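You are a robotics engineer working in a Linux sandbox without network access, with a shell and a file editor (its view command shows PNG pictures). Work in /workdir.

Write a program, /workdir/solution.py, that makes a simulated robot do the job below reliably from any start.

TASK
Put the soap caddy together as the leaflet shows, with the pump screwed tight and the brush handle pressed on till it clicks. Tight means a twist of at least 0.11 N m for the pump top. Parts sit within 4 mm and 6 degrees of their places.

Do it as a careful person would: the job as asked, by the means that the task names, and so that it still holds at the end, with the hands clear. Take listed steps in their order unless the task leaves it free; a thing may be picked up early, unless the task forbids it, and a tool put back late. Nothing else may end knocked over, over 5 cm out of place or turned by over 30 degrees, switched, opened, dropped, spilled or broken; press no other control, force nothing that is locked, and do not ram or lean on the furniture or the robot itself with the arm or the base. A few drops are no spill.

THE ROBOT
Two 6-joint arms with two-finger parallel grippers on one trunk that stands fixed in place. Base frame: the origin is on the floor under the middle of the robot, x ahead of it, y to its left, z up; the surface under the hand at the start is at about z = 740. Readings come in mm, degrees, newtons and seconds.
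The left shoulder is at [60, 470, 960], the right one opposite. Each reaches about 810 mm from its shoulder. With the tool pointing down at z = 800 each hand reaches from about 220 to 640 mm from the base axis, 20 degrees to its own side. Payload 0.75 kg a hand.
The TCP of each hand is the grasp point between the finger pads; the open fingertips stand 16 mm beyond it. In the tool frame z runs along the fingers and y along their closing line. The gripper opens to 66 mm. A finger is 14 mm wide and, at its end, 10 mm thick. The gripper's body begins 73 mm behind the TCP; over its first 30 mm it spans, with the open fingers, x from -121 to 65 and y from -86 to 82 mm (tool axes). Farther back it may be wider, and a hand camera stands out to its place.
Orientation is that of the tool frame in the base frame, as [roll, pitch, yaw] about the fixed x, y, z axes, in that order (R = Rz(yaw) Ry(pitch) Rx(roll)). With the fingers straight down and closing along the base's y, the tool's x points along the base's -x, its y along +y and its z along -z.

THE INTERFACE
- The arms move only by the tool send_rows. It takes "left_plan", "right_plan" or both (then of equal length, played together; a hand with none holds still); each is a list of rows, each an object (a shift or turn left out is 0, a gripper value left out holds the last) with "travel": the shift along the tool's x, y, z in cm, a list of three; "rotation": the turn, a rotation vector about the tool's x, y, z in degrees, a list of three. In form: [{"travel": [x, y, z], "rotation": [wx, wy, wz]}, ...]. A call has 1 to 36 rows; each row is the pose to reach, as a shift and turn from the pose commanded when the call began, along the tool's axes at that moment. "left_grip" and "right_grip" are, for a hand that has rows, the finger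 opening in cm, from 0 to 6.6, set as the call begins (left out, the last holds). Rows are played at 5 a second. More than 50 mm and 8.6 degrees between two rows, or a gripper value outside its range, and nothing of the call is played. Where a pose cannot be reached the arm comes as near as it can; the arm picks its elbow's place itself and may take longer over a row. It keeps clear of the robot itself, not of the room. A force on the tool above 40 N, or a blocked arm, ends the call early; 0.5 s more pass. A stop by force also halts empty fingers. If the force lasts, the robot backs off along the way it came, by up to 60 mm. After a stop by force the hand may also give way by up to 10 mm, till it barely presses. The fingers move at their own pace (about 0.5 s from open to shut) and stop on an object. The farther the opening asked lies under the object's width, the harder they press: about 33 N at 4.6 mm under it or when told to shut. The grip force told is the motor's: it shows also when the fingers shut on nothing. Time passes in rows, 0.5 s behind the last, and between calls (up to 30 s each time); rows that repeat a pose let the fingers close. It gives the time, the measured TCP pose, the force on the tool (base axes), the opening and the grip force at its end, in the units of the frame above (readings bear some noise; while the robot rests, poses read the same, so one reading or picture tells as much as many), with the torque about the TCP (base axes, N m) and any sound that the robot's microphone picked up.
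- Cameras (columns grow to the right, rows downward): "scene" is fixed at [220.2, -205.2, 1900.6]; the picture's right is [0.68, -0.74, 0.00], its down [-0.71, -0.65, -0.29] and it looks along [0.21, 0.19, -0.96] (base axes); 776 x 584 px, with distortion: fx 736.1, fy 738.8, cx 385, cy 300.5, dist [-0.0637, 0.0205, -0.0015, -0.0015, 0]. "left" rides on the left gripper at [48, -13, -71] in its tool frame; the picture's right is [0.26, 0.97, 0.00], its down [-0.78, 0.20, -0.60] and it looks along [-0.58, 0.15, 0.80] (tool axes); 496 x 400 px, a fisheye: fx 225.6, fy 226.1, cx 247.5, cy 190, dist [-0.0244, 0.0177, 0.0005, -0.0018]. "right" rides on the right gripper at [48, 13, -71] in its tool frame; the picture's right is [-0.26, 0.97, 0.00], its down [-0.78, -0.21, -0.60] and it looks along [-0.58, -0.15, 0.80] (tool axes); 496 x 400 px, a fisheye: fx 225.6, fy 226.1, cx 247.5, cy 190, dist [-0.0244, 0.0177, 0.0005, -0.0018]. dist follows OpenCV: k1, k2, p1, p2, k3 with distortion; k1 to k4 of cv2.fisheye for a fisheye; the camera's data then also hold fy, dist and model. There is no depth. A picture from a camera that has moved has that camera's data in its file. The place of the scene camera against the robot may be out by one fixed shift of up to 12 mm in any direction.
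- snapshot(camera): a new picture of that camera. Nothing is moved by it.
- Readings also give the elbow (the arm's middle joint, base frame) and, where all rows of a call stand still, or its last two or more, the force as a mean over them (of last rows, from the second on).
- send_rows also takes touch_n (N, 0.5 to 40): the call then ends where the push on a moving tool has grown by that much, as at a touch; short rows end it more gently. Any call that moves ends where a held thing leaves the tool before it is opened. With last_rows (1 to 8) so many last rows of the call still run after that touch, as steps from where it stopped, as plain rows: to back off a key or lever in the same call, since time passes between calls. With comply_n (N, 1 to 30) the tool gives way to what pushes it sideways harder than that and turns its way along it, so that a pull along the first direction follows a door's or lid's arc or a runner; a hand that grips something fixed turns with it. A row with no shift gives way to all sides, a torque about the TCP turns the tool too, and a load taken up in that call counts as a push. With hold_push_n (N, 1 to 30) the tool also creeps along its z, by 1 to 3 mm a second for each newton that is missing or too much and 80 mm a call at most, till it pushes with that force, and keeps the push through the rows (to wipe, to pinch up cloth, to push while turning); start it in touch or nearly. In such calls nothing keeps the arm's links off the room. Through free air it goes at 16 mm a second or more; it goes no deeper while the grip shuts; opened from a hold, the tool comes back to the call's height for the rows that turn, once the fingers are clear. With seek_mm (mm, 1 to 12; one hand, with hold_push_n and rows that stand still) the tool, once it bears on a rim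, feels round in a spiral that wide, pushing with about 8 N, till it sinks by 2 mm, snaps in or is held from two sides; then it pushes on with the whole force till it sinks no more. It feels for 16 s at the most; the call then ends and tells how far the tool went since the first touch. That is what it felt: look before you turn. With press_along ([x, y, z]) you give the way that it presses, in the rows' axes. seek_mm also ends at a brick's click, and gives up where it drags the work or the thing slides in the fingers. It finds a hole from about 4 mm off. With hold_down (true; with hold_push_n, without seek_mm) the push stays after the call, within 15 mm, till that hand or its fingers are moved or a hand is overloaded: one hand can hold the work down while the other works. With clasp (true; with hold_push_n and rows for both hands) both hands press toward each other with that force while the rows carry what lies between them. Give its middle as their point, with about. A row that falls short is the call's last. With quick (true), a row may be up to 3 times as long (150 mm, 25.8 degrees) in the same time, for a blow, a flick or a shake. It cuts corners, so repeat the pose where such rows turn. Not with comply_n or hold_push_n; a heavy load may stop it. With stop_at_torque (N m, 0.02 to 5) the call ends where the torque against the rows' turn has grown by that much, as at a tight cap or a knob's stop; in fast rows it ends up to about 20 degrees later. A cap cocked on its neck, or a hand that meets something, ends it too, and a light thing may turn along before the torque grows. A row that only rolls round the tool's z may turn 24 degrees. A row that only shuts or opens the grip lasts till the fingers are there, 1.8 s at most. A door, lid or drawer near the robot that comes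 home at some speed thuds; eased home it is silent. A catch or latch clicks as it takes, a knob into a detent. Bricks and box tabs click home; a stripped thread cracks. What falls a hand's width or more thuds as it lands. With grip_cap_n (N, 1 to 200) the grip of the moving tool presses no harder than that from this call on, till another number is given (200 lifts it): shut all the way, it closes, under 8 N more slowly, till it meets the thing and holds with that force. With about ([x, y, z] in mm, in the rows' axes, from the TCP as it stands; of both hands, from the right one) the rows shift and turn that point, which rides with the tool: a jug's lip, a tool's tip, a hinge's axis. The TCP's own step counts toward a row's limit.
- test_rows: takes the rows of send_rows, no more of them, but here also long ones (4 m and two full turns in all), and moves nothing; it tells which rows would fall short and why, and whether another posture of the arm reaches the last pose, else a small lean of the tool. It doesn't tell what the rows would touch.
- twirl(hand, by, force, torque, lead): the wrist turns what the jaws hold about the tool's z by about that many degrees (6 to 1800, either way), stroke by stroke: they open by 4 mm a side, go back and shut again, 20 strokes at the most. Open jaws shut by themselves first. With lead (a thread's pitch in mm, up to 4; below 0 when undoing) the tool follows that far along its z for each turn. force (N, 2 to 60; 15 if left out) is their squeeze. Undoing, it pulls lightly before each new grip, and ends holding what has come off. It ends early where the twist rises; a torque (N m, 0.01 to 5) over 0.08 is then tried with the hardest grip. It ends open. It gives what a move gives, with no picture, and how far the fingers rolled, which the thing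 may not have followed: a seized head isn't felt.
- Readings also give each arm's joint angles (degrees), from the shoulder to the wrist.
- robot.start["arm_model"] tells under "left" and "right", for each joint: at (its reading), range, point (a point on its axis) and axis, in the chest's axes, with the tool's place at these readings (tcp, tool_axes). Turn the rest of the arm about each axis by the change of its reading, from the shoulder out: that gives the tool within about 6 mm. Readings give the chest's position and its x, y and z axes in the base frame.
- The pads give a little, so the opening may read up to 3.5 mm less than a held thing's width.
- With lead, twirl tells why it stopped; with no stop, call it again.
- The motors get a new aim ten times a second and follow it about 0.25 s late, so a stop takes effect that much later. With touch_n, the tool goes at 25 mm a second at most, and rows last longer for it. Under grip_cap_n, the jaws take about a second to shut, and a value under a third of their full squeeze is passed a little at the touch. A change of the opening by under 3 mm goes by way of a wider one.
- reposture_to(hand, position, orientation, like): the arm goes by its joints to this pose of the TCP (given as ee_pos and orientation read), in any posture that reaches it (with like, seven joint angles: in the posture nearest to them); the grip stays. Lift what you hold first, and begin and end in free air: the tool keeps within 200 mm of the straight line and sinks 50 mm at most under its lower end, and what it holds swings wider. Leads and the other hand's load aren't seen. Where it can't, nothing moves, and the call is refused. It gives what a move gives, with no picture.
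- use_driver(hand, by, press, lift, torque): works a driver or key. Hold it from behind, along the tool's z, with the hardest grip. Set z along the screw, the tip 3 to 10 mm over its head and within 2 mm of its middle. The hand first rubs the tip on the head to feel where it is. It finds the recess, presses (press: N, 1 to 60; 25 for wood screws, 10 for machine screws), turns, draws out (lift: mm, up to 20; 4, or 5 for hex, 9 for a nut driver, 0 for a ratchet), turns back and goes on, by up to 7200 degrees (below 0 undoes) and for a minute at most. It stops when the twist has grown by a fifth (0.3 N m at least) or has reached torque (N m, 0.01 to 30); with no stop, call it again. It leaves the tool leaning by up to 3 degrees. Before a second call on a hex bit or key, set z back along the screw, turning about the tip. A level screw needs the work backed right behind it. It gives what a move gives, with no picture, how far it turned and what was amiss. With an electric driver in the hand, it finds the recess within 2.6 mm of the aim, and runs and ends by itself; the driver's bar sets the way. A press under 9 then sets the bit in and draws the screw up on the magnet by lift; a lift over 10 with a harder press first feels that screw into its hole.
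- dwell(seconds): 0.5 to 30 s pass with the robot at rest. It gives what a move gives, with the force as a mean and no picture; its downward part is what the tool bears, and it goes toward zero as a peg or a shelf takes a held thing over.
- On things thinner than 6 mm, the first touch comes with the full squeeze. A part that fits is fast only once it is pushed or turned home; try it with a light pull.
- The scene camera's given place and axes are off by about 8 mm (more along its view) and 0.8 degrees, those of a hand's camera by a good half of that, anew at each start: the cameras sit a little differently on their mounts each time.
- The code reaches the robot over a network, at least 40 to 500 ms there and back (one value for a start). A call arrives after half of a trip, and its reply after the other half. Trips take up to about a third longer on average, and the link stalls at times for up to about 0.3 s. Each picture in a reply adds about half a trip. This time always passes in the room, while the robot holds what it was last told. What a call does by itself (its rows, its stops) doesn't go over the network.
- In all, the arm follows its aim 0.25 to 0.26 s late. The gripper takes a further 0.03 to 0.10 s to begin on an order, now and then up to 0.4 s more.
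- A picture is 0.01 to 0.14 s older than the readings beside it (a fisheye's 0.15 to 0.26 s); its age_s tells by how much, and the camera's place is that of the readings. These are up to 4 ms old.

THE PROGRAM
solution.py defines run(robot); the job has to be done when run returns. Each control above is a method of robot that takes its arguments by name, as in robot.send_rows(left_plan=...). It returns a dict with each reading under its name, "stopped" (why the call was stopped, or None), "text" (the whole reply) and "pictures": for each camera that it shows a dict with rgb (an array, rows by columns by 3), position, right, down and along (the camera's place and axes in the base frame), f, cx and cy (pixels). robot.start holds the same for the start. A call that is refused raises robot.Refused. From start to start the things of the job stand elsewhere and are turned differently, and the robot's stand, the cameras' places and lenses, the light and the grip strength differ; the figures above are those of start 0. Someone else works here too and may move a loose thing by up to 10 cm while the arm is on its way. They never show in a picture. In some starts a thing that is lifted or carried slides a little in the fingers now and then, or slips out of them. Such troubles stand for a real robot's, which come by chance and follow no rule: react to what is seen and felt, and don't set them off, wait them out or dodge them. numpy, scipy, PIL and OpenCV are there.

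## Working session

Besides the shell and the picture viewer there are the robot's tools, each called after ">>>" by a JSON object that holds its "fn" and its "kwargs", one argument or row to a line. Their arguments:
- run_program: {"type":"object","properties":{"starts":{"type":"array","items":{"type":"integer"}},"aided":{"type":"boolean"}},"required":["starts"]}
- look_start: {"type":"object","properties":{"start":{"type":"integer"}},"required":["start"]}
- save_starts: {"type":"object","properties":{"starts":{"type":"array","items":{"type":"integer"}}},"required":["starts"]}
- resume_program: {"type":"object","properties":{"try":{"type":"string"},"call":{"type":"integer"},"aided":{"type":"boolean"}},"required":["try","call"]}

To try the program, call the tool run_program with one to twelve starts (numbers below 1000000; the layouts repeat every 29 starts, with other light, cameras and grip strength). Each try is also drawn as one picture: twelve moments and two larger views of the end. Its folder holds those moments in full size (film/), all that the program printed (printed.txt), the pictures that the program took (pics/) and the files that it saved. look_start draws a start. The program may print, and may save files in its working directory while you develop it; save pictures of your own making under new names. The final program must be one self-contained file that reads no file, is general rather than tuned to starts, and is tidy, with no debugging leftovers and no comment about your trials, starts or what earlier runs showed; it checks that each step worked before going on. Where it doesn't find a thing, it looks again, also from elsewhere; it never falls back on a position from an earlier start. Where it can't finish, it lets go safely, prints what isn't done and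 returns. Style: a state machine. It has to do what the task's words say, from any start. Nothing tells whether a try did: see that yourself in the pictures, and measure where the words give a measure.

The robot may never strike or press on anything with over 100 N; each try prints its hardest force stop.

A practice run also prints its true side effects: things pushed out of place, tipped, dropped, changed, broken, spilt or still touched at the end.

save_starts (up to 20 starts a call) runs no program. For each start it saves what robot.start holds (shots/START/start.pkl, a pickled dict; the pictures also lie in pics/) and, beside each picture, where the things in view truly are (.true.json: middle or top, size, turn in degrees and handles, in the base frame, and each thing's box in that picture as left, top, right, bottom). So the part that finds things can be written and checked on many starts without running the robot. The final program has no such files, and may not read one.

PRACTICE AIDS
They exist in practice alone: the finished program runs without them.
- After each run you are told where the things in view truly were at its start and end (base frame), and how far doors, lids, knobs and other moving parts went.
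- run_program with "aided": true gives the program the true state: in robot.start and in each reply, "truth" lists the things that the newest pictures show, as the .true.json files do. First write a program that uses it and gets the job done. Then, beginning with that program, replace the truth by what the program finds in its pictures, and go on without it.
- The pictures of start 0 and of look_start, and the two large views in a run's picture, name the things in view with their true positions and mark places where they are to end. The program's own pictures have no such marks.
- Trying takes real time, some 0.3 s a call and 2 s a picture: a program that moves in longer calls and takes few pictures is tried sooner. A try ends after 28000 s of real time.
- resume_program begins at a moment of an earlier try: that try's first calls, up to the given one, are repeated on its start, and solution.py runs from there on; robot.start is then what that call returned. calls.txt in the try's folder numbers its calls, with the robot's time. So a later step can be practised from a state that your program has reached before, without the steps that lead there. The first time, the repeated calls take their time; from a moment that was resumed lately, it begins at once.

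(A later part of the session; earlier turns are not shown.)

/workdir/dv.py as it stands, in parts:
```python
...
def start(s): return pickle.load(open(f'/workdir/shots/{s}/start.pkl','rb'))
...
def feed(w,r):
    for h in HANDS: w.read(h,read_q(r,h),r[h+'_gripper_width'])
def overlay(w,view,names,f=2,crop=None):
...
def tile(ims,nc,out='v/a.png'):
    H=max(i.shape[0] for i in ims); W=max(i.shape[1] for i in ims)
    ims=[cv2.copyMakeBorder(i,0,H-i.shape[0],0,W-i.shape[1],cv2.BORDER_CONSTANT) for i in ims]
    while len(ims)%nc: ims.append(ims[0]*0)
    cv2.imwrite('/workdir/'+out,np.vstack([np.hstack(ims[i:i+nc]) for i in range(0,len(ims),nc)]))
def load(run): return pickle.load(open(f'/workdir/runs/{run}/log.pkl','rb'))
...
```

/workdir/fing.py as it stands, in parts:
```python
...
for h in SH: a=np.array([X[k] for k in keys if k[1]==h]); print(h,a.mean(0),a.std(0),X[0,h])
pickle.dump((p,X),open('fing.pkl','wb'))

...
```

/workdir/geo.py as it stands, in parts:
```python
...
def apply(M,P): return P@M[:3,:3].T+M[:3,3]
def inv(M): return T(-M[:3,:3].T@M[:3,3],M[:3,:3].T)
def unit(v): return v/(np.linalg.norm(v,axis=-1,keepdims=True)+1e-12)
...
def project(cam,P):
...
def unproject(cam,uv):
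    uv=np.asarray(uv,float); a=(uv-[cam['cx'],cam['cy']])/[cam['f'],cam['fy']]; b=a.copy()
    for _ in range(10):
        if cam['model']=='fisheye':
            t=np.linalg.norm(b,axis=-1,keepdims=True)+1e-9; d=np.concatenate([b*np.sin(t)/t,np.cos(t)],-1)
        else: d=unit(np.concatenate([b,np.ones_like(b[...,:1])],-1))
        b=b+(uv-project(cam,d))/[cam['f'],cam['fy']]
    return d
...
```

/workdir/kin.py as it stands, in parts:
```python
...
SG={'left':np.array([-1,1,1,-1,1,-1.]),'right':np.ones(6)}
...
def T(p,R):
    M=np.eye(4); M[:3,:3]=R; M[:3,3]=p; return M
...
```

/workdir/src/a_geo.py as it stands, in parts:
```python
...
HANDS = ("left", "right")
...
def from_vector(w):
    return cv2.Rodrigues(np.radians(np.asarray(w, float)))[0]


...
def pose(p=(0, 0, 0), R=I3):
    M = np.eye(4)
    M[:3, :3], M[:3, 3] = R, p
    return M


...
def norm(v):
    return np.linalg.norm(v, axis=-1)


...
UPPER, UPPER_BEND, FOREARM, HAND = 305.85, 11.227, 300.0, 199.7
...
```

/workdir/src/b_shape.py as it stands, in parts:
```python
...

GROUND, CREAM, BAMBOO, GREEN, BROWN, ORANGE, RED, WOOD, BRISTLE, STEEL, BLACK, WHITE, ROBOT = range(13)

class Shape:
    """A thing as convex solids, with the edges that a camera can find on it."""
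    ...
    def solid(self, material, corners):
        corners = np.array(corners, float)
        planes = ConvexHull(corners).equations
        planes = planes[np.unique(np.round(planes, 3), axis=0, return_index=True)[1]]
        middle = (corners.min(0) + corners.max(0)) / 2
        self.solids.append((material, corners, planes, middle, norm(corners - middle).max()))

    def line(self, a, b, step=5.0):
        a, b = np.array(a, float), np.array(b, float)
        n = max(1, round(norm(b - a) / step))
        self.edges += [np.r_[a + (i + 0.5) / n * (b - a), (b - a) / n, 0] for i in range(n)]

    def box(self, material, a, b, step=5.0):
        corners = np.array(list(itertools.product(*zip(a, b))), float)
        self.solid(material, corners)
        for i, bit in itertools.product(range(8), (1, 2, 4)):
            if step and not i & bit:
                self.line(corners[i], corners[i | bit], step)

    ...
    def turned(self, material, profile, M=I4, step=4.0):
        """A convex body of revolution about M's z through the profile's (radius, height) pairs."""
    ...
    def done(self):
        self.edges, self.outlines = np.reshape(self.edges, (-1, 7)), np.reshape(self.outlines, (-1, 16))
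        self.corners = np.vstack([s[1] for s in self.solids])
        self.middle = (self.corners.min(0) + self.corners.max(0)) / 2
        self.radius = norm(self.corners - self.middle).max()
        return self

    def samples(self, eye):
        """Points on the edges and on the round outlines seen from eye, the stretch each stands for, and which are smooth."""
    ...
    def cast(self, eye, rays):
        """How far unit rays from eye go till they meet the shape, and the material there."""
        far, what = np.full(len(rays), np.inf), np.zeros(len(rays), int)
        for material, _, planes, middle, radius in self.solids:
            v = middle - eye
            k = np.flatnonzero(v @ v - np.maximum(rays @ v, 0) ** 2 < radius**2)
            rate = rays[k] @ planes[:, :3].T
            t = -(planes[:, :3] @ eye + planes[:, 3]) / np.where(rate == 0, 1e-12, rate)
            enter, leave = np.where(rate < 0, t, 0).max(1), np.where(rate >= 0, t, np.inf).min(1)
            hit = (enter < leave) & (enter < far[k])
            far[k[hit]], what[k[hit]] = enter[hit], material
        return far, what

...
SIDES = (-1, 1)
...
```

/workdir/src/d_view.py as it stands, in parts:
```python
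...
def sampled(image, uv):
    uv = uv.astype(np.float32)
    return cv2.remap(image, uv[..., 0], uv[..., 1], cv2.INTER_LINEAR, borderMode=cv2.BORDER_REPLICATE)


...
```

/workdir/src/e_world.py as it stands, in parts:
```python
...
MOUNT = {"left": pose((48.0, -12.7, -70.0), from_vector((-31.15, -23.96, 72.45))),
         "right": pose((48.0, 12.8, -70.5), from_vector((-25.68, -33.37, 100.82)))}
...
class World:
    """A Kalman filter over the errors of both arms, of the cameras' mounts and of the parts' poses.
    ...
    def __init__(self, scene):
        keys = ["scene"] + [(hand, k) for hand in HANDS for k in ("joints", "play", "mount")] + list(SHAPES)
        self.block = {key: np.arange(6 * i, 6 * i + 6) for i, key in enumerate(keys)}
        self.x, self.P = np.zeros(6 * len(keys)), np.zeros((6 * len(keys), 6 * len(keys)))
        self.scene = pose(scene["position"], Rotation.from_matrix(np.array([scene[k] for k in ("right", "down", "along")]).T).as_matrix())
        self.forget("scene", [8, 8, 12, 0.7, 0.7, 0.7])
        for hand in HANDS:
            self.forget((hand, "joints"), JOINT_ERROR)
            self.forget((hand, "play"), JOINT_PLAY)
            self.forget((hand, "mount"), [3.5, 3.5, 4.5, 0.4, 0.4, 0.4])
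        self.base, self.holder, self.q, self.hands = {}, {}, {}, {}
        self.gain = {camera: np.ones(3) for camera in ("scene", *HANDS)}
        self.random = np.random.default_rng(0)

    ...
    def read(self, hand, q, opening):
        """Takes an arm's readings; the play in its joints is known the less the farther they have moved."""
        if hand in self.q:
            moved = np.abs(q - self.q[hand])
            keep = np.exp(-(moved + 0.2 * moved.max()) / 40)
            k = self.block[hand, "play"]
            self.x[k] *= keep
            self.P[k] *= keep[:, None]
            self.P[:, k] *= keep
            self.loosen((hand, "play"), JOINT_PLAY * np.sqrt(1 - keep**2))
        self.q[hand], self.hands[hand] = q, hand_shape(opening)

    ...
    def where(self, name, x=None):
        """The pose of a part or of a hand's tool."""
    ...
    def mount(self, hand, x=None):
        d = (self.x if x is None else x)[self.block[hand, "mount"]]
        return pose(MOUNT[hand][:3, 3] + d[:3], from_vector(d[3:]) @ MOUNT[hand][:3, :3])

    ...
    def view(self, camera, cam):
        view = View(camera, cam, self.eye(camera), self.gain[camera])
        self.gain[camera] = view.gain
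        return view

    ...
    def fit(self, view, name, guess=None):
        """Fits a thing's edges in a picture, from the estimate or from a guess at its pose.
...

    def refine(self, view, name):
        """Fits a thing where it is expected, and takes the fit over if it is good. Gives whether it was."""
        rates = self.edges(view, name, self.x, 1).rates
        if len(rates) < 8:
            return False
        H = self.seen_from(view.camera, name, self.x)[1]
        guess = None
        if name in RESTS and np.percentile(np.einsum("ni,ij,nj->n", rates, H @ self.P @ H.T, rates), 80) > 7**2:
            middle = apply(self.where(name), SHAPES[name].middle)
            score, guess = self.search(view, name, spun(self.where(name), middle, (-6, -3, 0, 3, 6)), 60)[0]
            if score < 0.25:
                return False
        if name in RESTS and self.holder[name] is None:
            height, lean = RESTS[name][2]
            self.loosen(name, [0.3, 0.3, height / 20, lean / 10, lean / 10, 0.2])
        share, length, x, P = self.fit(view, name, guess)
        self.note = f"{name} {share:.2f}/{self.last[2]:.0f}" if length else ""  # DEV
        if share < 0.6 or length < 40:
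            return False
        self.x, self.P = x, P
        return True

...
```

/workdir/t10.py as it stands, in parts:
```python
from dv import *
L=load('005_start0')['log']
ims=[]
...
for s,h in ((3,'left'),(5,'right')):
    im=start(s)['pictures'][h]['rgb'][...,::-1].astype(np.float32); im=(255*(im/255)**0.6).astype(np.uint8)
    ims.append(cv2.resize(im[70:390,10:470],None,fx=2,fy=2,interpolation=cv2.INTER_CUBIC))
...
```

View /workdir/v/a.png

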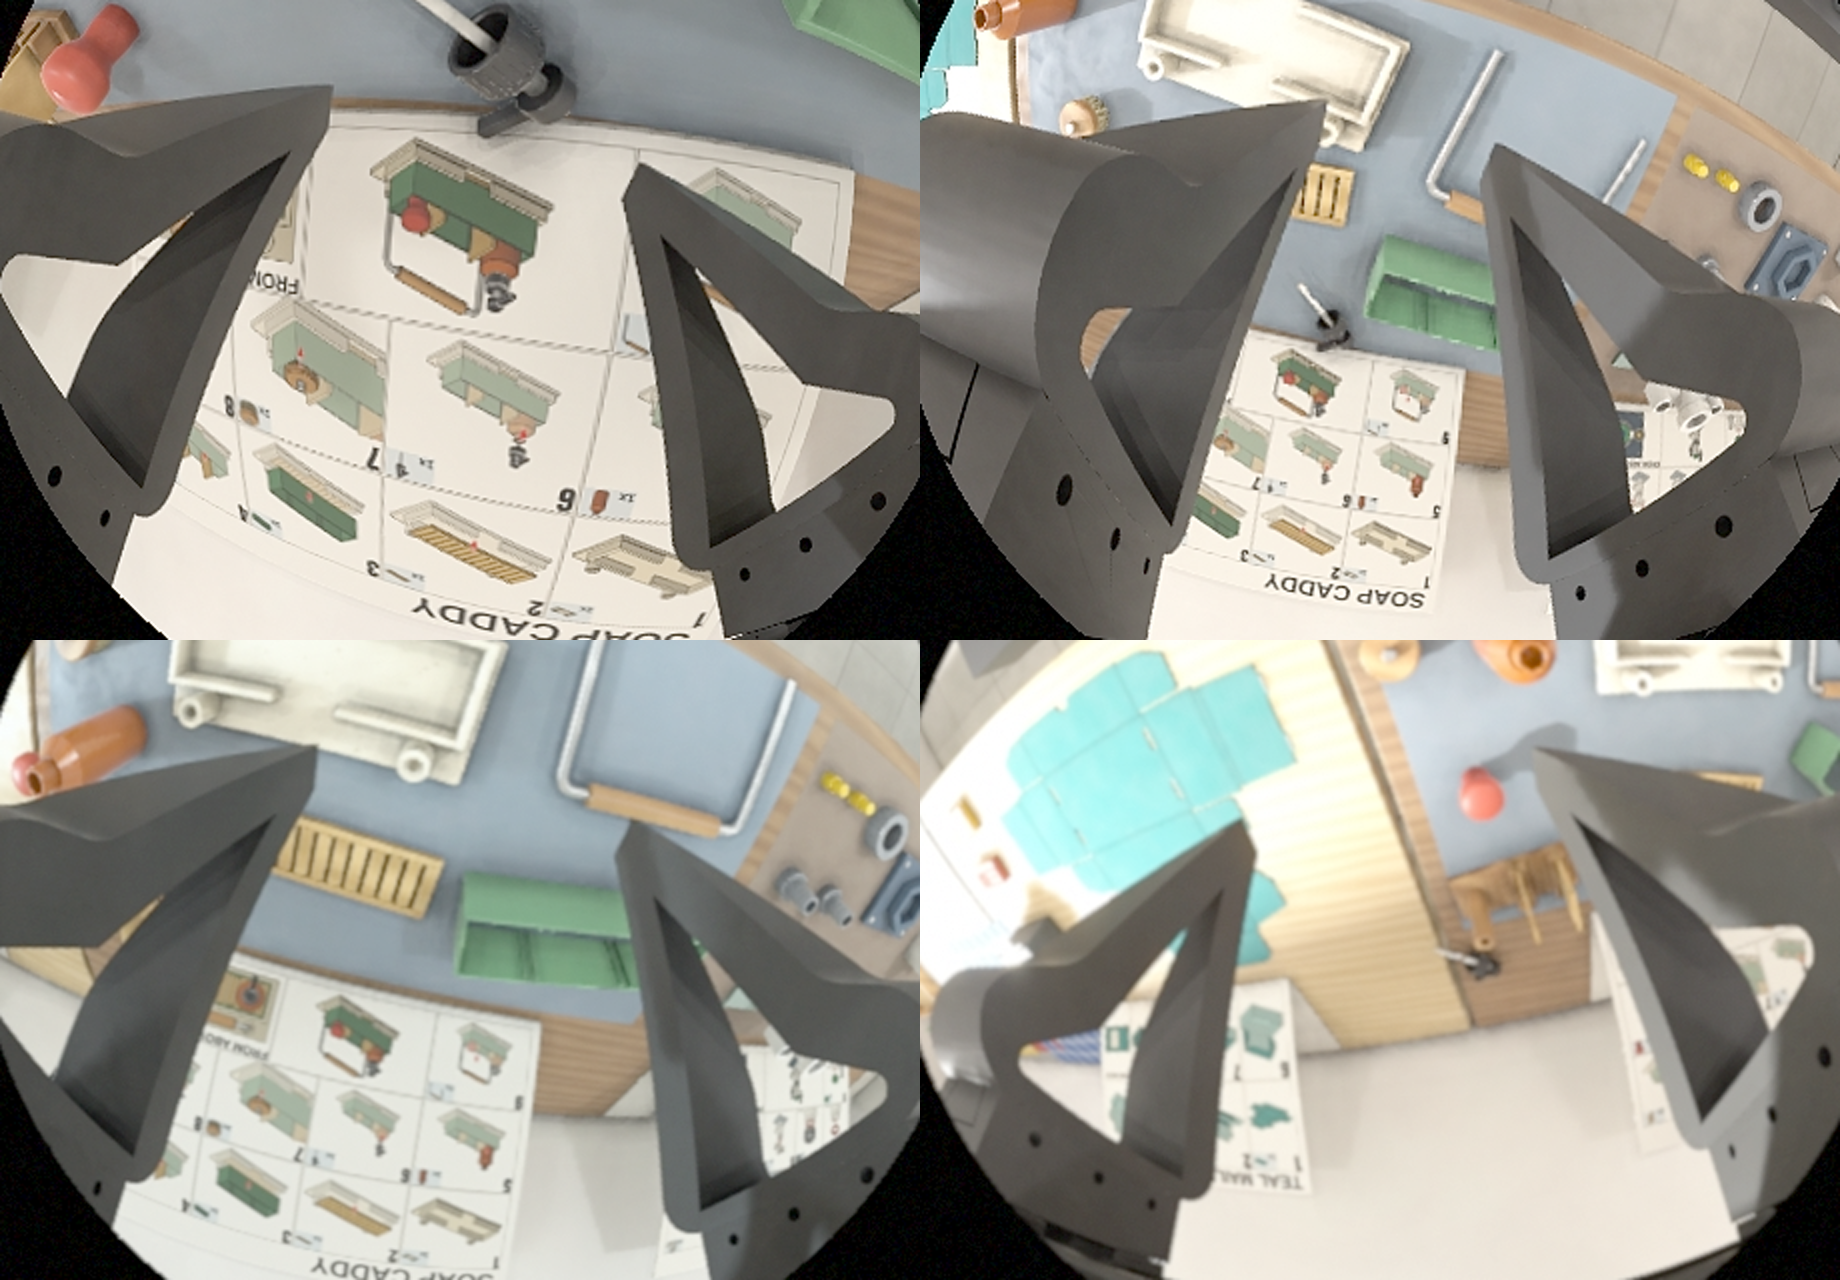

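```bash
cd /workdir && cat > fing2.py <<'E'
from dv import *
from geo import unproject
from scipy.optimize._numdiff import approx_derivative,group_columns
from scipy.sparse import lil_matrix
L=load('005_start0')['log']
cam=lambda h,x:pose(MOUNT[h][:3,3]+x[:3],from_vector(x[3:])@MOUNT[h][:3,:3])
C0=cam('left',np.array([-7.5,.5,2.2,0,0,0])); pic=L[27]['pic']
def atz(uv,z,sg):
    d=C0[:3,:3]@unproject(pic,uv); p=C0[:3,3]+d*(z-C0[2,3])/d[2]; return p*[1,sg,1]-[0,33,0]
def aty(uv,y,sg):
    d=C0[:3,:3]@unproject(pic,uv); p=C0[:3,3]+d*(sg*(33+y)-C0[1,3])/d[1]; return p*[1,sg,1]-[0,33,0]
p0=np.array([[atz((176,112),15,-1),atz((175,126),15,-1),atz((91,321),-56,-1),atz((30,132),-35,-1)],
             [atz((330,151),15,1),atz((321,169),15,1),atz((348,345),-56,1),atz((428,224),-35,1)]])
print(p0)
def edges(p,w,h):
    P=[];Tn=[]; m=1 if h=='left' else -1
    for k,sg in enumerate((-m,m)):
        q=(p[k]+[0,w/2,0])*[1,sg,1]
        for a,b,f0,f1,n in ((0,1,.25,.75,4),(1,2,.03,.85,22),(3,0,.3,.96,16)):
            f=np.linspace(f0,f1,n); P+=list(q[a]+f[:,None]*(q[b]-q[a])); Tn+=[unit(q[b]-q[a])*sg]*n
    return np.array(P),np.array(Tn)
def normals(pic,Ci,P,Tn):
    uv=project(pic,apply(Ci,P)); t=unit(project(pic,apply(Ci,P+.01*Tn))-uv); return uv,t[:,::-1]*[-1,1]
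views=[]
for s in range(40):
    d=start(s)
    for h in HANDS: views.append((s,h,d['pictures'][h],d[h+'_gripper_width']))
for i in (1,2,3,30,31,32,27,40,7,9,11,13,37,39,41): views.append((0,L[i]['cam'],L[i]['pic'],L[i]['state'][L[i]['cam']+'_gripper_width']))
keys=sorted({v[:2] for v in views}); X={k:np.zeros(6) for k in keys}; p=p0.copy()
G=np.array(list(itertools.product(np.arange(-13,13.1,1.),np.arange(-10,10.1,1.),np.arange(-13,13.1,1.))))
lum=lambda pic,b: cv2.GaussianBlur(np.log(pic['rgb'].max(2).astype(np.float32)+15),(0,0),b)
uv,n=normals(pic,inv(C0),*edges(p,66,'left')); SG=np.sign(n[10,0]); print(SG)
def coarse():
  for s,h,pic,w in views[:80]:
    P,Tn=edges(p,w,h); Ci=inv(MOUNT[h]); uv,n=normals(pic,Ci,P,Tn); g=lum(pic,1); n=n*SG
    U=project(pic,apply(Ci,P[None]-G[:,None]))
    sc=np.tanh((sampled(g,U+2*n)-sampled(g,U-2*n))*3).mean(1); X[s,h]=np.r_[G[sc.argmax()],0,0,0]
def match(pic,uv,n,r):
    g=cv2.GaussianBlur(pic['rgb'].astype(np.float32).mean(2),(0,0),.6); d=np.arange(-2*r-2,2*r+3)/2
    s=sampled(g,uv[:,None]+d[None,:,None]*n[:,None]*SG); st=(s[:,2:]-s[:,:-2]); k=1+st[:,1:-1].argmax(1); i=np.arange(len(k))
    a,b,c=st[i,k-1],st[i,k],st[i,k+1]; off=d[1:-1][k]+.25*(a-c)/np.minimum(a-2*b+c,-1e-6)
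    ok=(b>=a)&(b>=c)
    return np.where(ok,off,0)*SG,ok*np.clip(b/20,0,1)
coarse()
for it in range(6):
    if it==3: coarse()
    obs=[]
    for s,h,pic,w in views:
        uv,n=normals(pic,inv(cam(h,X[s,h])),*edges(p,w,h)); off,sc=match(pic,uv,n,4 if it<5 else 2); obs.append((uv+off[:,None]*n,n,sc))
    def res(x):
        pp=x[:24].reshape(2,4,3); o=[]; xs=x[24:].reshape(-1,6)
        for (s,h,pic,w),(uv,n,sc) in zip(views,obs):
            o.append(((project(pic,apply(inv(cam(h,xs[keys.index((s,h))])),edges(pp,w,h)[0]))-uv)*n).sum(1)*np.sqrt(sc)/.4)
        return np.r_[np.concatenate(o),((xs/[3.5,3.5,4,.3,.3,.3]).ravel()),(x[:24]-p0.ravel())/4]
    m=len(obs[0][0]); A=lil_matrix((m*len(views)+6*len(keys)+24,24+6*len(keys)))
    for j,v in enumerate(views): A[j*m:(j+1)*m,:24]=1; k=keys.index(v[:2]); A[j*m:(j+1)*m,24+6*k:30+6*k]=1
    for j in range(6*len(keys)): A[m*len(views)+j,24+j]=1
    for j in range(24): A[m*len(views)+6*len(keys)+j,j]=1
    x=np.r_[p.ravel(),np.ravel([X[k] for k in keys])]
    for _ in range(3):
        r=res(x); J=approx_derivative(res,x,sparsity=(A,group_columns(A)),abs_step=1e-3,method='2-point').toarray(); w=np.ones(len(r)); w[:m*len(views)]=1/(1+r[:m*len(views)]**2/2)
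        x=x-np.linalg.solve(J.T@(J*w[:,None]),J.T@(w*r))
    p=x[:24].reshape(2,4,3); X=dict(zip(keys,x[24:].reshape(-1,6)))
    R=np.abs(r[:m*len(views)]).reshape(len(views),-1)*.4; print(np.median(R),np.percentile(np.median(R,1),[50,90,100]))
print(p)
for h in HANDS:
    a=np.array([X[k] for k in keys if k[1]==h]); print(h,a.mean(0),a.std(0)); print([X[s,h] for s in (0,1,3)])
print(np.median(R,0).round(1))
pickle.dump((p,X),open('fing.pkl','wb'))
E
time python fing2.py
```

```text
[[[ 10.33  -0.08  15.  ]
  [  4.35  -0.42  15.  ]
  [-15.66   3.43 -56.  ]
  [ 20.04  23.26 -35.  ]]

 [[ 10.09  -0.63  15.  ]
  [  0.61  -0.79  15.  ]
  [-10.49  -4.18 -56.  ]
  [ 18.42  13.02 -35.  ]]]
1.0
0.3655470880404036 [0.35 0.58 1.56]
0.16532585095524738 [0.16 0.24 1.08]
0.14387272544614393 [0.14 0.22 0.99]
0.14932120245529001 [0.14 0.25 0.32]
0.13060324365220521 [0.13 0.19 0.35]
0.10955173296258895 [0.11 0.16 0.33]
[[[  9.18   0.47  16.22]
  [ -0.61  -0.04  14.71]
  [-25.54   6.86 -53.52]
  [ 19.77  25.63 -38.91]]

 [[  9.24   0.59  15.67]
  [ -0.6    0.04  14.67]
  [-25.51   6.75 -56.32]
  [ 18.78  21.37 -31.76]]]
left [-0.4  -0.57  0.22 -0.15  0.   -0.16] [4.63 2.86 4.98 0.29 0.22 0.42]
[array([-7.38,  0.47, -0.18, -0.11, -0.14, -0.05]), array([ 0.48, -1.52, -4.32,  0.17,  0.08,  0.1 ]), array([-4.82,  1.66,  3.25, -0.46,  0.23,  0.13])]
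right [ 1.03 -0.29 -0.29 -0.13  0.   -0.23] [3.49 2.97 5.7  0.34 0.2  0.65]
[array([ 1.12,  1.86,  2.36,  0.41,  0.06, -0.05]), array([ 5.88,  1.63, -5.51, -0.04, -0.14,  0.3 ]), array([-2.32,  3.17, -2.92, -0.35,  0.18,  0.31])]
[0.2 0.1 0.2 0.1 0.1 0.1 0.2 0.1 0.1 0.1 0.1 0.1 0.1 0.1 0.1 0.1 0.1 0.1 0.1 0.1 0.1 0.1 0.1 0.2 0.1 0.1 0.1 0.1 0.1 0.1 0.1 0.1 0.1 0.1 0.1 0.1 0.1 0.1 0.2 0.2 0.2 0.2 0.2 0.1 0.2 0.1 0.2 0.1 0.1
 0.1 0.1 0.1 0.1 0.1 0.1 0.1 0.1 0.2 0.1 0.1 0.1 0.1 0.1 0.1 0.1 0.1 0.1 0.1 0.1 0.1 0.1 0.1 0.1 0.1 0.1 0.1 0.1 0.1 0.1 0.1 0.1 0.1 0.1 0.1]
real	1m38.929s
user	1m34.974s
sys	0m5.250s
```

```bash
cd /workdir && cat > src/c_hand.py <<'E'
from b_shape import *
FINGER_TIP = np.array([(9.2, 0.5, 16), (-0.6, 0, 14.7), (-0.6, 2, 14.7)])
FINGER_KNEE = np.array([(19.3, 23.9, -36), (19.3, 5.4, -36), (-18.7, 4.95, -36), (-18.7, 22, -36)])
FINGER_ROOT = np.array([(x, y, z) for x, z in ((26, -55), (-25.5, -55), (21, -74), (-21, -74)) for y in (6.8, 27)])


def hand_shape(hand, opening):
    """The gripper in its tool frame; only the fingers have edges to be found."""
    s = Shape()
    for u in SIDES:
        tip, knee, root = ((p + [0, opening / 2, 0]) * [1, u, 1] for p in (FINGER_TIP, FINGER_KNEE, FINGER_ROOT))
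        s.solid(ROBOT, np.r_[tip, knee])
        s.solid(ROBOT, np.r_[knee, root])
        s.line(0.75 * tip[0] + 0.25 * tip[1], 0.25 * tip[0] + 0.75 * tip[1], 1.5)
        s.line(0.97 * tip[1] + 0.03 * knee[2], knee[2], 2)
        s.line(0.96 * tip[0] + 0.04 * knee[0], 0.3 * tip[0] + 0.7 * knee[0], 2)
    s.box(ROBOT, (-21, -52 - opening / 2, -104), (19, 52 + opening / 2, -73), 0)
    s.box(ROBOT, (-38, -42, -116), (32, 42, -80), 0)
    s.box(ROBOT, (-121, -24, -152), (-68, 24, -96), 0)
    s.box(ROBOT, (-68, -22, -142), (-30, 22, -112), 0)
    s.turned(ROBOT, [(36, -HAND - 20), (36, -116)], step=0)
    side = 1 if hand == "right" else -1
    s.box(LENS, (32, 0, -100), (65, 27 * side, -71), 0)
    return s.done()


def link_shape():
    s = Shape()
    s.turned(ROBOT, [(38, -20), (38, 320)], step=0)
    return s.done()


LINK = link_shape()
E
python - <<'E'
import re
p='/workdir/src/b_shape.py'; s=open(p).read()
s=s.replace("WHITE, ROBOT = range(13)","WHITE, ROBOT, LENS = range(14)")
s=s.replace("""            hit = (enter < leave) & (enter < far[k])
""","""            hit = (enter < leave) & (enter < far[k]) & (material != LENS or radius**2 * 4 < v @ v)
""").replace("far[k[hit]], what[k[hit]] = enter[hit], material","far[k[hit]], what[k[hit]] = enter[hit], min(material, ROBOT)")
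open(p,'w').write(s)
p='/workdir/src/e_world.py'; s=open(p).read()
s=s.replace("hand_shape(opening)","hand_shape(hand, opening)").replace("[3.5, 3.5, 4.5, 0.4, 0.4, 0.4]","[4.2, 3.2, 5.2, 0.4, 0.3, 0.5]")
open(p,'w').write(s)
E
cat > t11.py <<'E'
from dv import *
p,X=pickle.load(open('fing.pkl','rb')); out=[]
for s in range(40):
    d=start(s); w=World(d['pictures']['scene']); feed(w,d)
    for h in HANDS:
        v=w.view(h,d['pictures'][h]); t=time.time(); sh,ln,x,P=w.fit(v,h)
        w.x,w.P=x,P
        k=w.block[h,'mount']; e=x[k]-X[s,h]; out.append(e)
        if norm(e[:3])>1 or sh<.8 or s==0: print(s,h,f'{sh:.2f} {ln:.0f} {time.time()-t:.1f}s',e,X[s,h][:3],np.sqrt(np.diag(P))[k])
print(np.median(out,0),np.median(np.abs(out),0))
E
time python t11.py
```

```text
0 left 0.99 446 0.1s [-0.2   0.15  0.34  0.04  0.12  0.09] [-7.38  0.47 -0.18] [0.28 0.46 0.43 0.26 0.24 0.18]
0 right 0.90 436 0.1s [-0.12 -0.29  0.55 -0.22 -0.03 -0.08] [1.12 1.86 2.36] [0.29 0.55 0.47 0.27 0.25 0.23]
4 right 0.91 403 0.1s [-2.1  -3.88  7.76 -0.12  0.01 -0.88] [  4.33   5.11 -11.82] [0.32 0.57 0.53 0.29 0.25 0.23]
5 right 0.94 473 0.1s [-0.36  1.1   1.05  0.48  0.09  0.45] [-3.81 -4.94  5.81] [0.26 0.49 0.44 0.28 0.24 0.21]
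6 right 0.95 428 0.1s [ 1.71  5.75 -6.23  0.5   0.02  1.81] [ 0.24 -4.17  7.84] [0.3  0.56 0.48 0.28 0.25 0.23]
8 right 0.96 440 0.1s [-2.11 -4.43  7.18 -0.13 -0.   -1.31] [ 6.76  2.41 -2.  ] [0.28 0.58 0.47 0.28 0.25 0.25]
9 right 0.91 474 0.2s [-1.96 -3.97  7.44 -0.06  0.04 -0.94] [-1.72  3.6   0.46] [0.26 0.49 0.45 0.28 0.24 0.22]
11 right 0.87 495 0.1s [-2.48 -4.45  8.02 -0.11  0.35 -1.07] [-4.87 -0.56  1.03] [0.24 0.46 0.41 0.27 0.23 0.2 ]
18 right 0.91 484 0.1s [-2.18 -4.43  7.39  0.02  0.06 -1.29] [2.69 1.88 4.53] [0.25 0.53 0.43 0.28 0.24 0.24]
19 left 0.95 415 0.1s [  5.22   5.15 -12.49   0.49  -0.13   1.94] [-2.9  -2.69 10.2 ] [0.31 0.57 0.47 0.27 0.25 0.23]
19 right 0.95 408 0.1s [-0.34  0.95  0.8   0.43  0.06  0.32] [ 0.81 -0.69 -4.59] [0.31 0.55 0.51 0.28 0.25 0.22]
24 right 0.94 429 0.1s [-2.05 -3.97  8.01 -0.09 -0.05 -0.92] [ 0.76  3.33 -8.11] [0.29 0.53 0.48 0.28 0.24 0.22]
28 right 0.98 442 0.1s [-2.26 -4.45  7.53 -0.06 -0.02 -1.34] [ 8.07  1.93 -1.36] [0.28 0.59 0.46 0.27 0.25 0.26]
29 right 0.93 417 0.1s [ 1.94  5.47 -7.17  0.52  0.07  1.55] [-1.39 -5.32  5.43] [0.31 0.56 0.48 0.27 0.25 0.23]
30 right 0.94 438 0.1s [-0.62  1.01  1.2   0.4   0.19  0.46] [0.36 1.46 1.64] [0.29 0.53 0.48 0.28 0.25 0.23]
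31 right 0.89 466 0.1s [-2.08 -3.94  8.    0.05 -0.04 -0.9 ] [-1.66  2.64 -1.69] [0.27 0.5  0.44 0.28 0.24 0.22]
32 right 0.94 413 0.1s [ 1.82  5.69 -6.85  0.5   0.08  1.73] [-0.11 -4.95  4.81] [0.31 0.56 0.49 0.27 0.25 0.23]
33 left 0.96 395 0.1s [-0.15 -0.19  1.07 -0.07 -0.11 -0.1 ] [ 6.54 -0.72 -5.71] [0.34 0.61 0.5  0.27 0.25 0.25]
34 left 0.98 413 0.1s [  4.88   3.95 -13.9    0.28  -0.07   1.36] [-8.92 -4.72  8.89] [0.31 0.51 0.47 0.26 0.24 0.2 ]
34 right 0.97 475 0.1s [-2.31 -4.06  9.03  0.09 -0.36 -1.01] [ 0.53 -1.93 -0.91] [0.25 0.51 0.41 0.27 0.24 0.22]
36 left 0.97 454 0.1s [  5.13   4.44 -13.54   0.44  -0.25   1.57] [-10.18  -4.35  16.5 ] [0.28 0.48 0.43 0.26 0.24 0.2 ]
36 right 0.95 477 0.1s [-0.21  0.94  1.22  0.39 -0.15  0.43] [-2.87 -2.32  7.36] [0.25 0.49 0.44 0.28 0.24 0.22]
37 right 0.93 451 0.1s [-2.12 -4.06  7.9   0.04 -0.1  -1.08] [ 2.5   1.61 -2.85] [0.28 0.54 0.45 0.28 0.24 0.23]
38 right 0.93 469 0.1s [ 2.06  5.7  -7.15  0.48 -0.07  1.64] [-5.86 -6.39 13.95] [0.26 0.49 0.43 0.27 0.24 0.21]
39 right 0.92 429 0.2s [-0.21  1.26  1.02  0.48 -0.06  0.49] [ 1.29 -8.37 -0.94] [0.29 0.56 0.47 0.28 0.25 0.23]
[-0.2   0.14  0.5   0.02  0.02  0.05] [0.23 0.22 0.59 0.09 0.1  0.09]
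real	0m26.429s
user	0m30.174s
sys	0m0.574s
```

```bash
cd /workdir && python - <<'E'
p='/workdir/src/e_world.py'; s=open(p).read()
s=s.replace('''    def refine(self, view, name):''','''    def find_fingers(self, view):
        """Learns how a hand's camera sits from the dark outline of the fingers. Gives whether they fitted."""
        hand, k = view.camera, self.block[view.camera, "mount"]
        points, along, _ = self.hands[hand].samples(np.zeros(3))
        back = inv(self.mount(hand))
        uv = project(view.cam, apply(back, points))
        normal = unit(project(view.cam, apply(back, points + 0.01 * along)) - uv)[:, ::-1] * [-1, 1]
        inside = project(view.cam, apply(back, points * [0, 1, 1] + [3, 0, -3]))
        normal *= np.sign(((uv - inside) * normal).sum(1))[:, None]
        shifts = np.stack(np.meshgrid(*(np.arange(-n, n + 1.0) for n in (13, 10, 18))), -1).reshape(-1, 3)
        light = cv2.GaussianBlur(np.log(view.rgb.max(2) + 15), (0, 0), 1)
        uv = project(view.cam, apply(back, points[::2] - shifts[:, None]))
        contrast = np.tanh(3 * (sampled(light, uv + 2 * normal[::2]) - sampled(light, uv - 2 * normal[::2]))).mean(1)
        before = self.x, self.P
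        self.x, self.P = self.x.copy(), self.P.copy()
        self.x[k[:3]] += shifts[contrast.argmax()]
        self.P[k[:3], k[:3]] = 1.2**2
        share, _, self.x, self.P = self.fit(view, hand)
        if share < 0.75:
            self.x, self.P = before
        return share >= 0.75

    def refine(self, view, name):''')
open(p,'w').write(s)
E
cat > t11.py <<'E'
from dv import *
p,X=pickle.load(open('fing.pkl','rb')); out=[]
for s in range(40):
    d=start(s); w=World(d['pictures']['scene']); feed(w,d)
    for h in HANDS:
        v=w.view(h,d['pictures'][h]); t=time.time(); ok=w.find_fingers(v)
        k=w.block[h,'mount']; e=w.x[k]-X[s,h]; out.append(e)
        if norm(e[:3])>1.2 or not ok or s==0: print(s,h,ok,f'{time.time()-t:.1f}s',e,X[s,h][:3],np.sqrt(np.diag(w.P))[k])
print(np.median(out,0),np.median(np.abs(out),0))
E
time python t11.py
```

```text
0 left True 0.4s [-0.23  0.16  0.4   0.04  0.13  0.09] [-7.38  0.47 -0.18] [0.27 0.43 0.4  0.25 0.23 0.17]
0 right True 0.4s [-0.13 -0.17  0.61 -0.16 -0.04 -0.03] [1.12 1.86 2.36] [0.28 0.5  0.43 0.25 0.24 0.22]
3 right True 0.3s [-2.01 -3.65  8.07  0.23 -0.1  -0.81] [-2.32  3.17 -2.92] [0.26 0.45 0.41 0.26 0.23 0.19]
4 right True 0.3s [-2.18 -3.57  7.64 -0.    0.06 -0.77] [  4.33   5.11 -11.82] [0.31 0.52 0.49 0.27 0.24 0.22]
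5 right True 0.3s [-0.4   1.3   1.    0.58  0.12  0.52] [-3.81 -4.94  5.81] [0.25 0.46 0.41 0.26 0.23 0.19]
6 right True 0.3s [-0.32  1.42  1.29  0.56 -0.08  0.61] [ 0.24 -4.17  7.84] [0.25 0.48 0.42 0.27 0.23 0.22]
12 right True 0.3s [-2.64 -4.18  8.53 -0.03  0.19 -1.02] [-0.43 -1.57 -4.67] [0.26 0.47 0.41 0.26 0.23 0.19]
13 right True 0.3s [-2.1  -3.62  7.94  0.25 -0.18 -0.91] [ 3.32  1.99 -5.64] [0.28 0.51 0.44 0.26 0.24 0.21]
19 left True 0.3s [ 0.36  1.41  0.14  0.69 -0.22  0.58] [-2.9  -2.69 10.2 ] [0.26 0.46 0.41 0.26 0.24 0.21]
19 right True 0.3s [-0.38  1.12  0.93  0.52  0.05  0.38] [ 0.81 -0.69 -4.59] [0.3  0.51 0.47 0.27 0.24 0.21]
24 right True 0.3s [-2.1  -3.76  7.73 -0.    0.03 -0.86] [ 0.76  3.33 -8.11] [0.28 0.49 0.44 0.26 0.24 0.2 ]
27 right True 0.3s [-2.13 -3.8   8.84  0.12 -0.34 -0.84] [ 0.33  0.61 -4.69] [0.26 0.48 0.41 0.26 0.23 0.2 ]
28 right True 0.3s [-2.28 -4.25  7.56 -0.05 -0.02 -1.23] [ 8.07  1.93 -1.36] [0.27 0.54 0.43 0.26 0.24 0.24]
29 right True 0.4s [-0.31  1.33  0.7   0.69  0.09  0.47] [-1.39 -5.32  5.43] [0.26 0.48 0.4  0.26 0.24 0.21]
30 right True 0.3s [-0.71  1.36  1.35  0.57  0.2   0.59] [0.36 1.46 1.64] [0.28 0.49 0.45 0.26 0.24 0.21]
32 right True 0.3s [-0.35  1.51  0.79  0.66  0.07  0.6 ] [-0.11 -4.95  4.81] [0.26 0.49 0.42 0.26 0.23 0.21]
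33 left True 0.3s [-0.14 -0.31  1.29 -0.12 -0.16 -0.14] [ 6.54 -0.72 -5.71] [0.32 0.55 0.46 0.25 0.24 0.23]
34 left True 0.3s [  4.86   3.92 -13.93   0.27  -0.05   1.35] [-8.92 -4.72  8.89] [0.3  0.47 0.43 0.25 0.23 0.19]
34 right True 0.3s [-2.33 -3.84  9.25  0.18 -0.4  -0.91] [ 0.53 -1.93 -0.91] [0.24 0.47 0.39 0.26 0.23 0.21]
36 left True 0.3s [  5.11   4.4  -13.51   0.42  -0.24   1.56] [-10.18  -4.35  16.5 ] [0.27 0.45 0.4  0.25 0.23 0.19]
36 right True 0.3s [-0.24  1.13  1.29  0.47 -0.14  0.5 ] [-2.87 -2.32  7.36] [0.25 0.46 0.41 0.26 0.23 0.2 ]
37 right True 0.4s [-2.15 -3.84  7.9   0.17 -0.09 -1.01] [ 2.5   1.61 -2.85] [0.27 0.49 0.42 0.26 0.24 0.22]
38 right True 0.4s [-0.13  1.25  0.86  0.54 -0.13  0.52] [-5.86 -6.39 13.95] [0.22 0.43 0.37 0.26 0.22 0.19]
39 right True 0.3s [-0.22  1.26  1.06  0.46 -0.06  0.5 ] [ 1.29 -8.37 -0.94] [0.28 0.52 0.44 0.27 0.24 0.22]
[-0.22  0.08  0.47  0.03  0.04  0.05] [0.23 0.28 0.51 0.13 0.1  0.09]
real	0m39.576s
user	0m37.646s
sys	0m2.129s
```

```bash
cd /workdir && python - <<'E'
p='/workdir/src/e_world.py'; s=open(p).read()
s=s.replace('''        inside = project(view.cam, apply(back, points * [0, 1, 1] + [3, 0, -3]))
        normal *= np.sign(((uv - inside) * normal).sum(1))[:, None]
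''','''        normal *= np.sign(points[:, 1:2])
''')
open(p,'w').write(s)
p='/workdir/src/c_hand.py'; s=open(p).read()
s=s.replace("s.line(0.96 * tip[0] + 0.04 * knee[0], 0.3 * tip[0] + 0.7 * knee[0], 2)","s.line(0.3 * tip[0] + 0.7 * knee[0], 0.96 * tip[0] + 0.04 * knee[0], 2)")
open(p,'w').write(s)
E
time python t11.py
```

```text
0 left True 0.4s [-0.23  0.16  0.4   0.04  0.13  0.09] [-7.38  0.47 -0.18] [0.27 0.43 0.4  0.25 0.23 0.17]
0 right True 0.3s [-0.13 -0.17  0.61 -0.16 -0.04 -0.03] [1.12 1.86 2.36] [0.28 0.5  0.43 0.25 0.24 0.22]
3 right True 0.3s [-2.01 -3.65  8.07  0.23 -0.1  -0.81] [-2.32  3.17 -2.92] [0.26 0.45 0.41 0.26 0.23 0.19]
4 right True 0.3s [-2.18 -3.57  7.64 -0.    0.06 -0.77] [  4.33   5.11 -11.82] [0.31 0.52 0.49 0.27 0.24 0.22]
5 right True 0.3s [-0.4   1.3   1.    0.58  0.12  0.52] [-3.81 -4.94  5.81] [0.25 0.46 0.41 0.26 0.23 0.19]
6 right True 0.4s [-0.32  1.42  1.29  0.56 -0.08  0.61] [ 0.24 -4.17  7.84] [0.25 0.48 0.42 0.27 0.23 0.22]
12 right True 0.3s [-2.64 -4.18  8.53 -0.03  0.19 -1.02] [-0.43 -1.57 -4.67] [0.26 0.47 0.41 0.26 0.23 0.19]
13 right True 0.3s [-2.1  -3.62  7.94  0.25 -0.18 -0.91] [ 3.32  1.99 -5.64] [0.28 0.51 0.44 0.26 0.24 0.21]
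19 left True 0.3s [ 0.36  1.41  0.14  0.69 -0.22  0.58] [-2.9  -2.69 10.2 ] [0.26 0.46 0.41 0.26 0.24 0.21]
19 right True 0.4s [-0.38  1.12  0.93  0.52  0.05  0.38] [ 0.81 -0.69 -4.59] [0.3  0.51 0.47 0.27 0.24 0.21]
24 right True 0.3s [-2.1  -3.76  7.73 -0.    0.03 -0.86] [ 0.76  3.33 -8.11] [0.28 0.49 0.44 0.26 0.24 0.2 ]
27 right True 0.4s [-2.13 -3.8   8.84  0.12 -0.34 -0.84] [ 0.33  0.61 -4.69] [0.26 0.48 0.41 0.26 0.23 0.2 ]
28 right True 0.3s [-2.28 -4.25  7.56 -0.05 -0.02 -1.23] [ 8.07  1.93 -1.36] [0.27 0.54 0.43 0.26 0.24 0.24]
29 right True 0.3s [-0.31  1.33  0.7   0.69  0.09  0.47] [-1.39 -5.32  5.43] [0.26 0.48 0.4  0.26 0.24 0.21]
30 right True 0.3s [-0.71  1.36  1.35  0.57  0.2   0.59] [0.36 1.46 1.64] [0.28 0.49 0.45 0.26 0.24 0.21]
32 right True 0.3s [-0.35  1.51  0.79  0.66  0.07  0.6 ] [-0.11 -4.95  4.81] [0.26 0.49 0.42 0.26 0.23 0.21]
33 left True 0.3s [-0.14 -0.31  1.29 -0.12 -0.16 -0.14] [ 6.54 -0.72 -5.71] [0.32 0.55 0.46 0.25 0.24 0.23]
34 left True 0.3s [  4.86   3.92 -13.93   0.27  -0.05   1.35] [-8.92 -4.72  8.89] [0.3  0.47 0.43 0.25 0.23 0.19]
34 right True 0.3s [-2.33 -3.84  9.25  0.18 -0.4  -0.91] [ 0.53 -1.93 -0.91] [0.24 0.47 0.39 0.26 0.23 0.21]
36 left True 0.3s [  5.11   4.4  -13.51   0.42  -0.24   1.56] [-10.18  -4.35  16.5 ] [0.27 0.45 0.4  0.25 0.23 0.19]
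36 right True 0.3s [-0.24  1.13  1.29  0.47 -0.14  0.5 ] [-2.87 -2.32  7.36] [0.25 0.46 0.41 0.26 0.23 0.2 ]
37 right True 0.3s [-2.15 -3.84  7.9   0.17 -0.09 -1.01] [ 2.5   1.61 -2.85] [0.27 0.49 0.42 0.26 0.24 0.22]
38 right True 0.3s [-0.13  1.25  0.86  0.54 -0.13  0.52] [-5.86 -6.39 13.95] [0.22 0.43 0.37 0.26 0.22 0.19]
39 right True 0.3s [-0.22  1.26  1.06  0.46 -0.06  0.5 ] [ 1.29 -8.37 -0.94] [0.28 0.52 0.44 0.27 0.24 0.22]
[-0.22  0.08  0.47  0.03  0.04  0.05] [0.23 0.28 0.51 0.13 0.1  0.09]
real	0m41.014s
user	0m38.804s
sys	0m2.194s
```

```bash
cd /workdir && cat > t12.py <<'E'
from dv import *
p,X=pickle.load(open('fing.pkl','rb')); ims=[]
for s,h in ((3,'right'),(6,'right')):
    d=start(s); w=World(d['pictures']['scene']); feed(w,d)
    v=w.view(h,d['pictures'][h]); ok=w.find_fingers(v); ims.append(overlay(w,v,[h],2,(20,70,480,390)))
    w.x[w.block[h,'mount']]=X[s,h]; ims.append(overlay(w,v,[h],2,(20,70,480,390)))
tile(ims,2)
E
python t12.py
```

```text
(no output)
```

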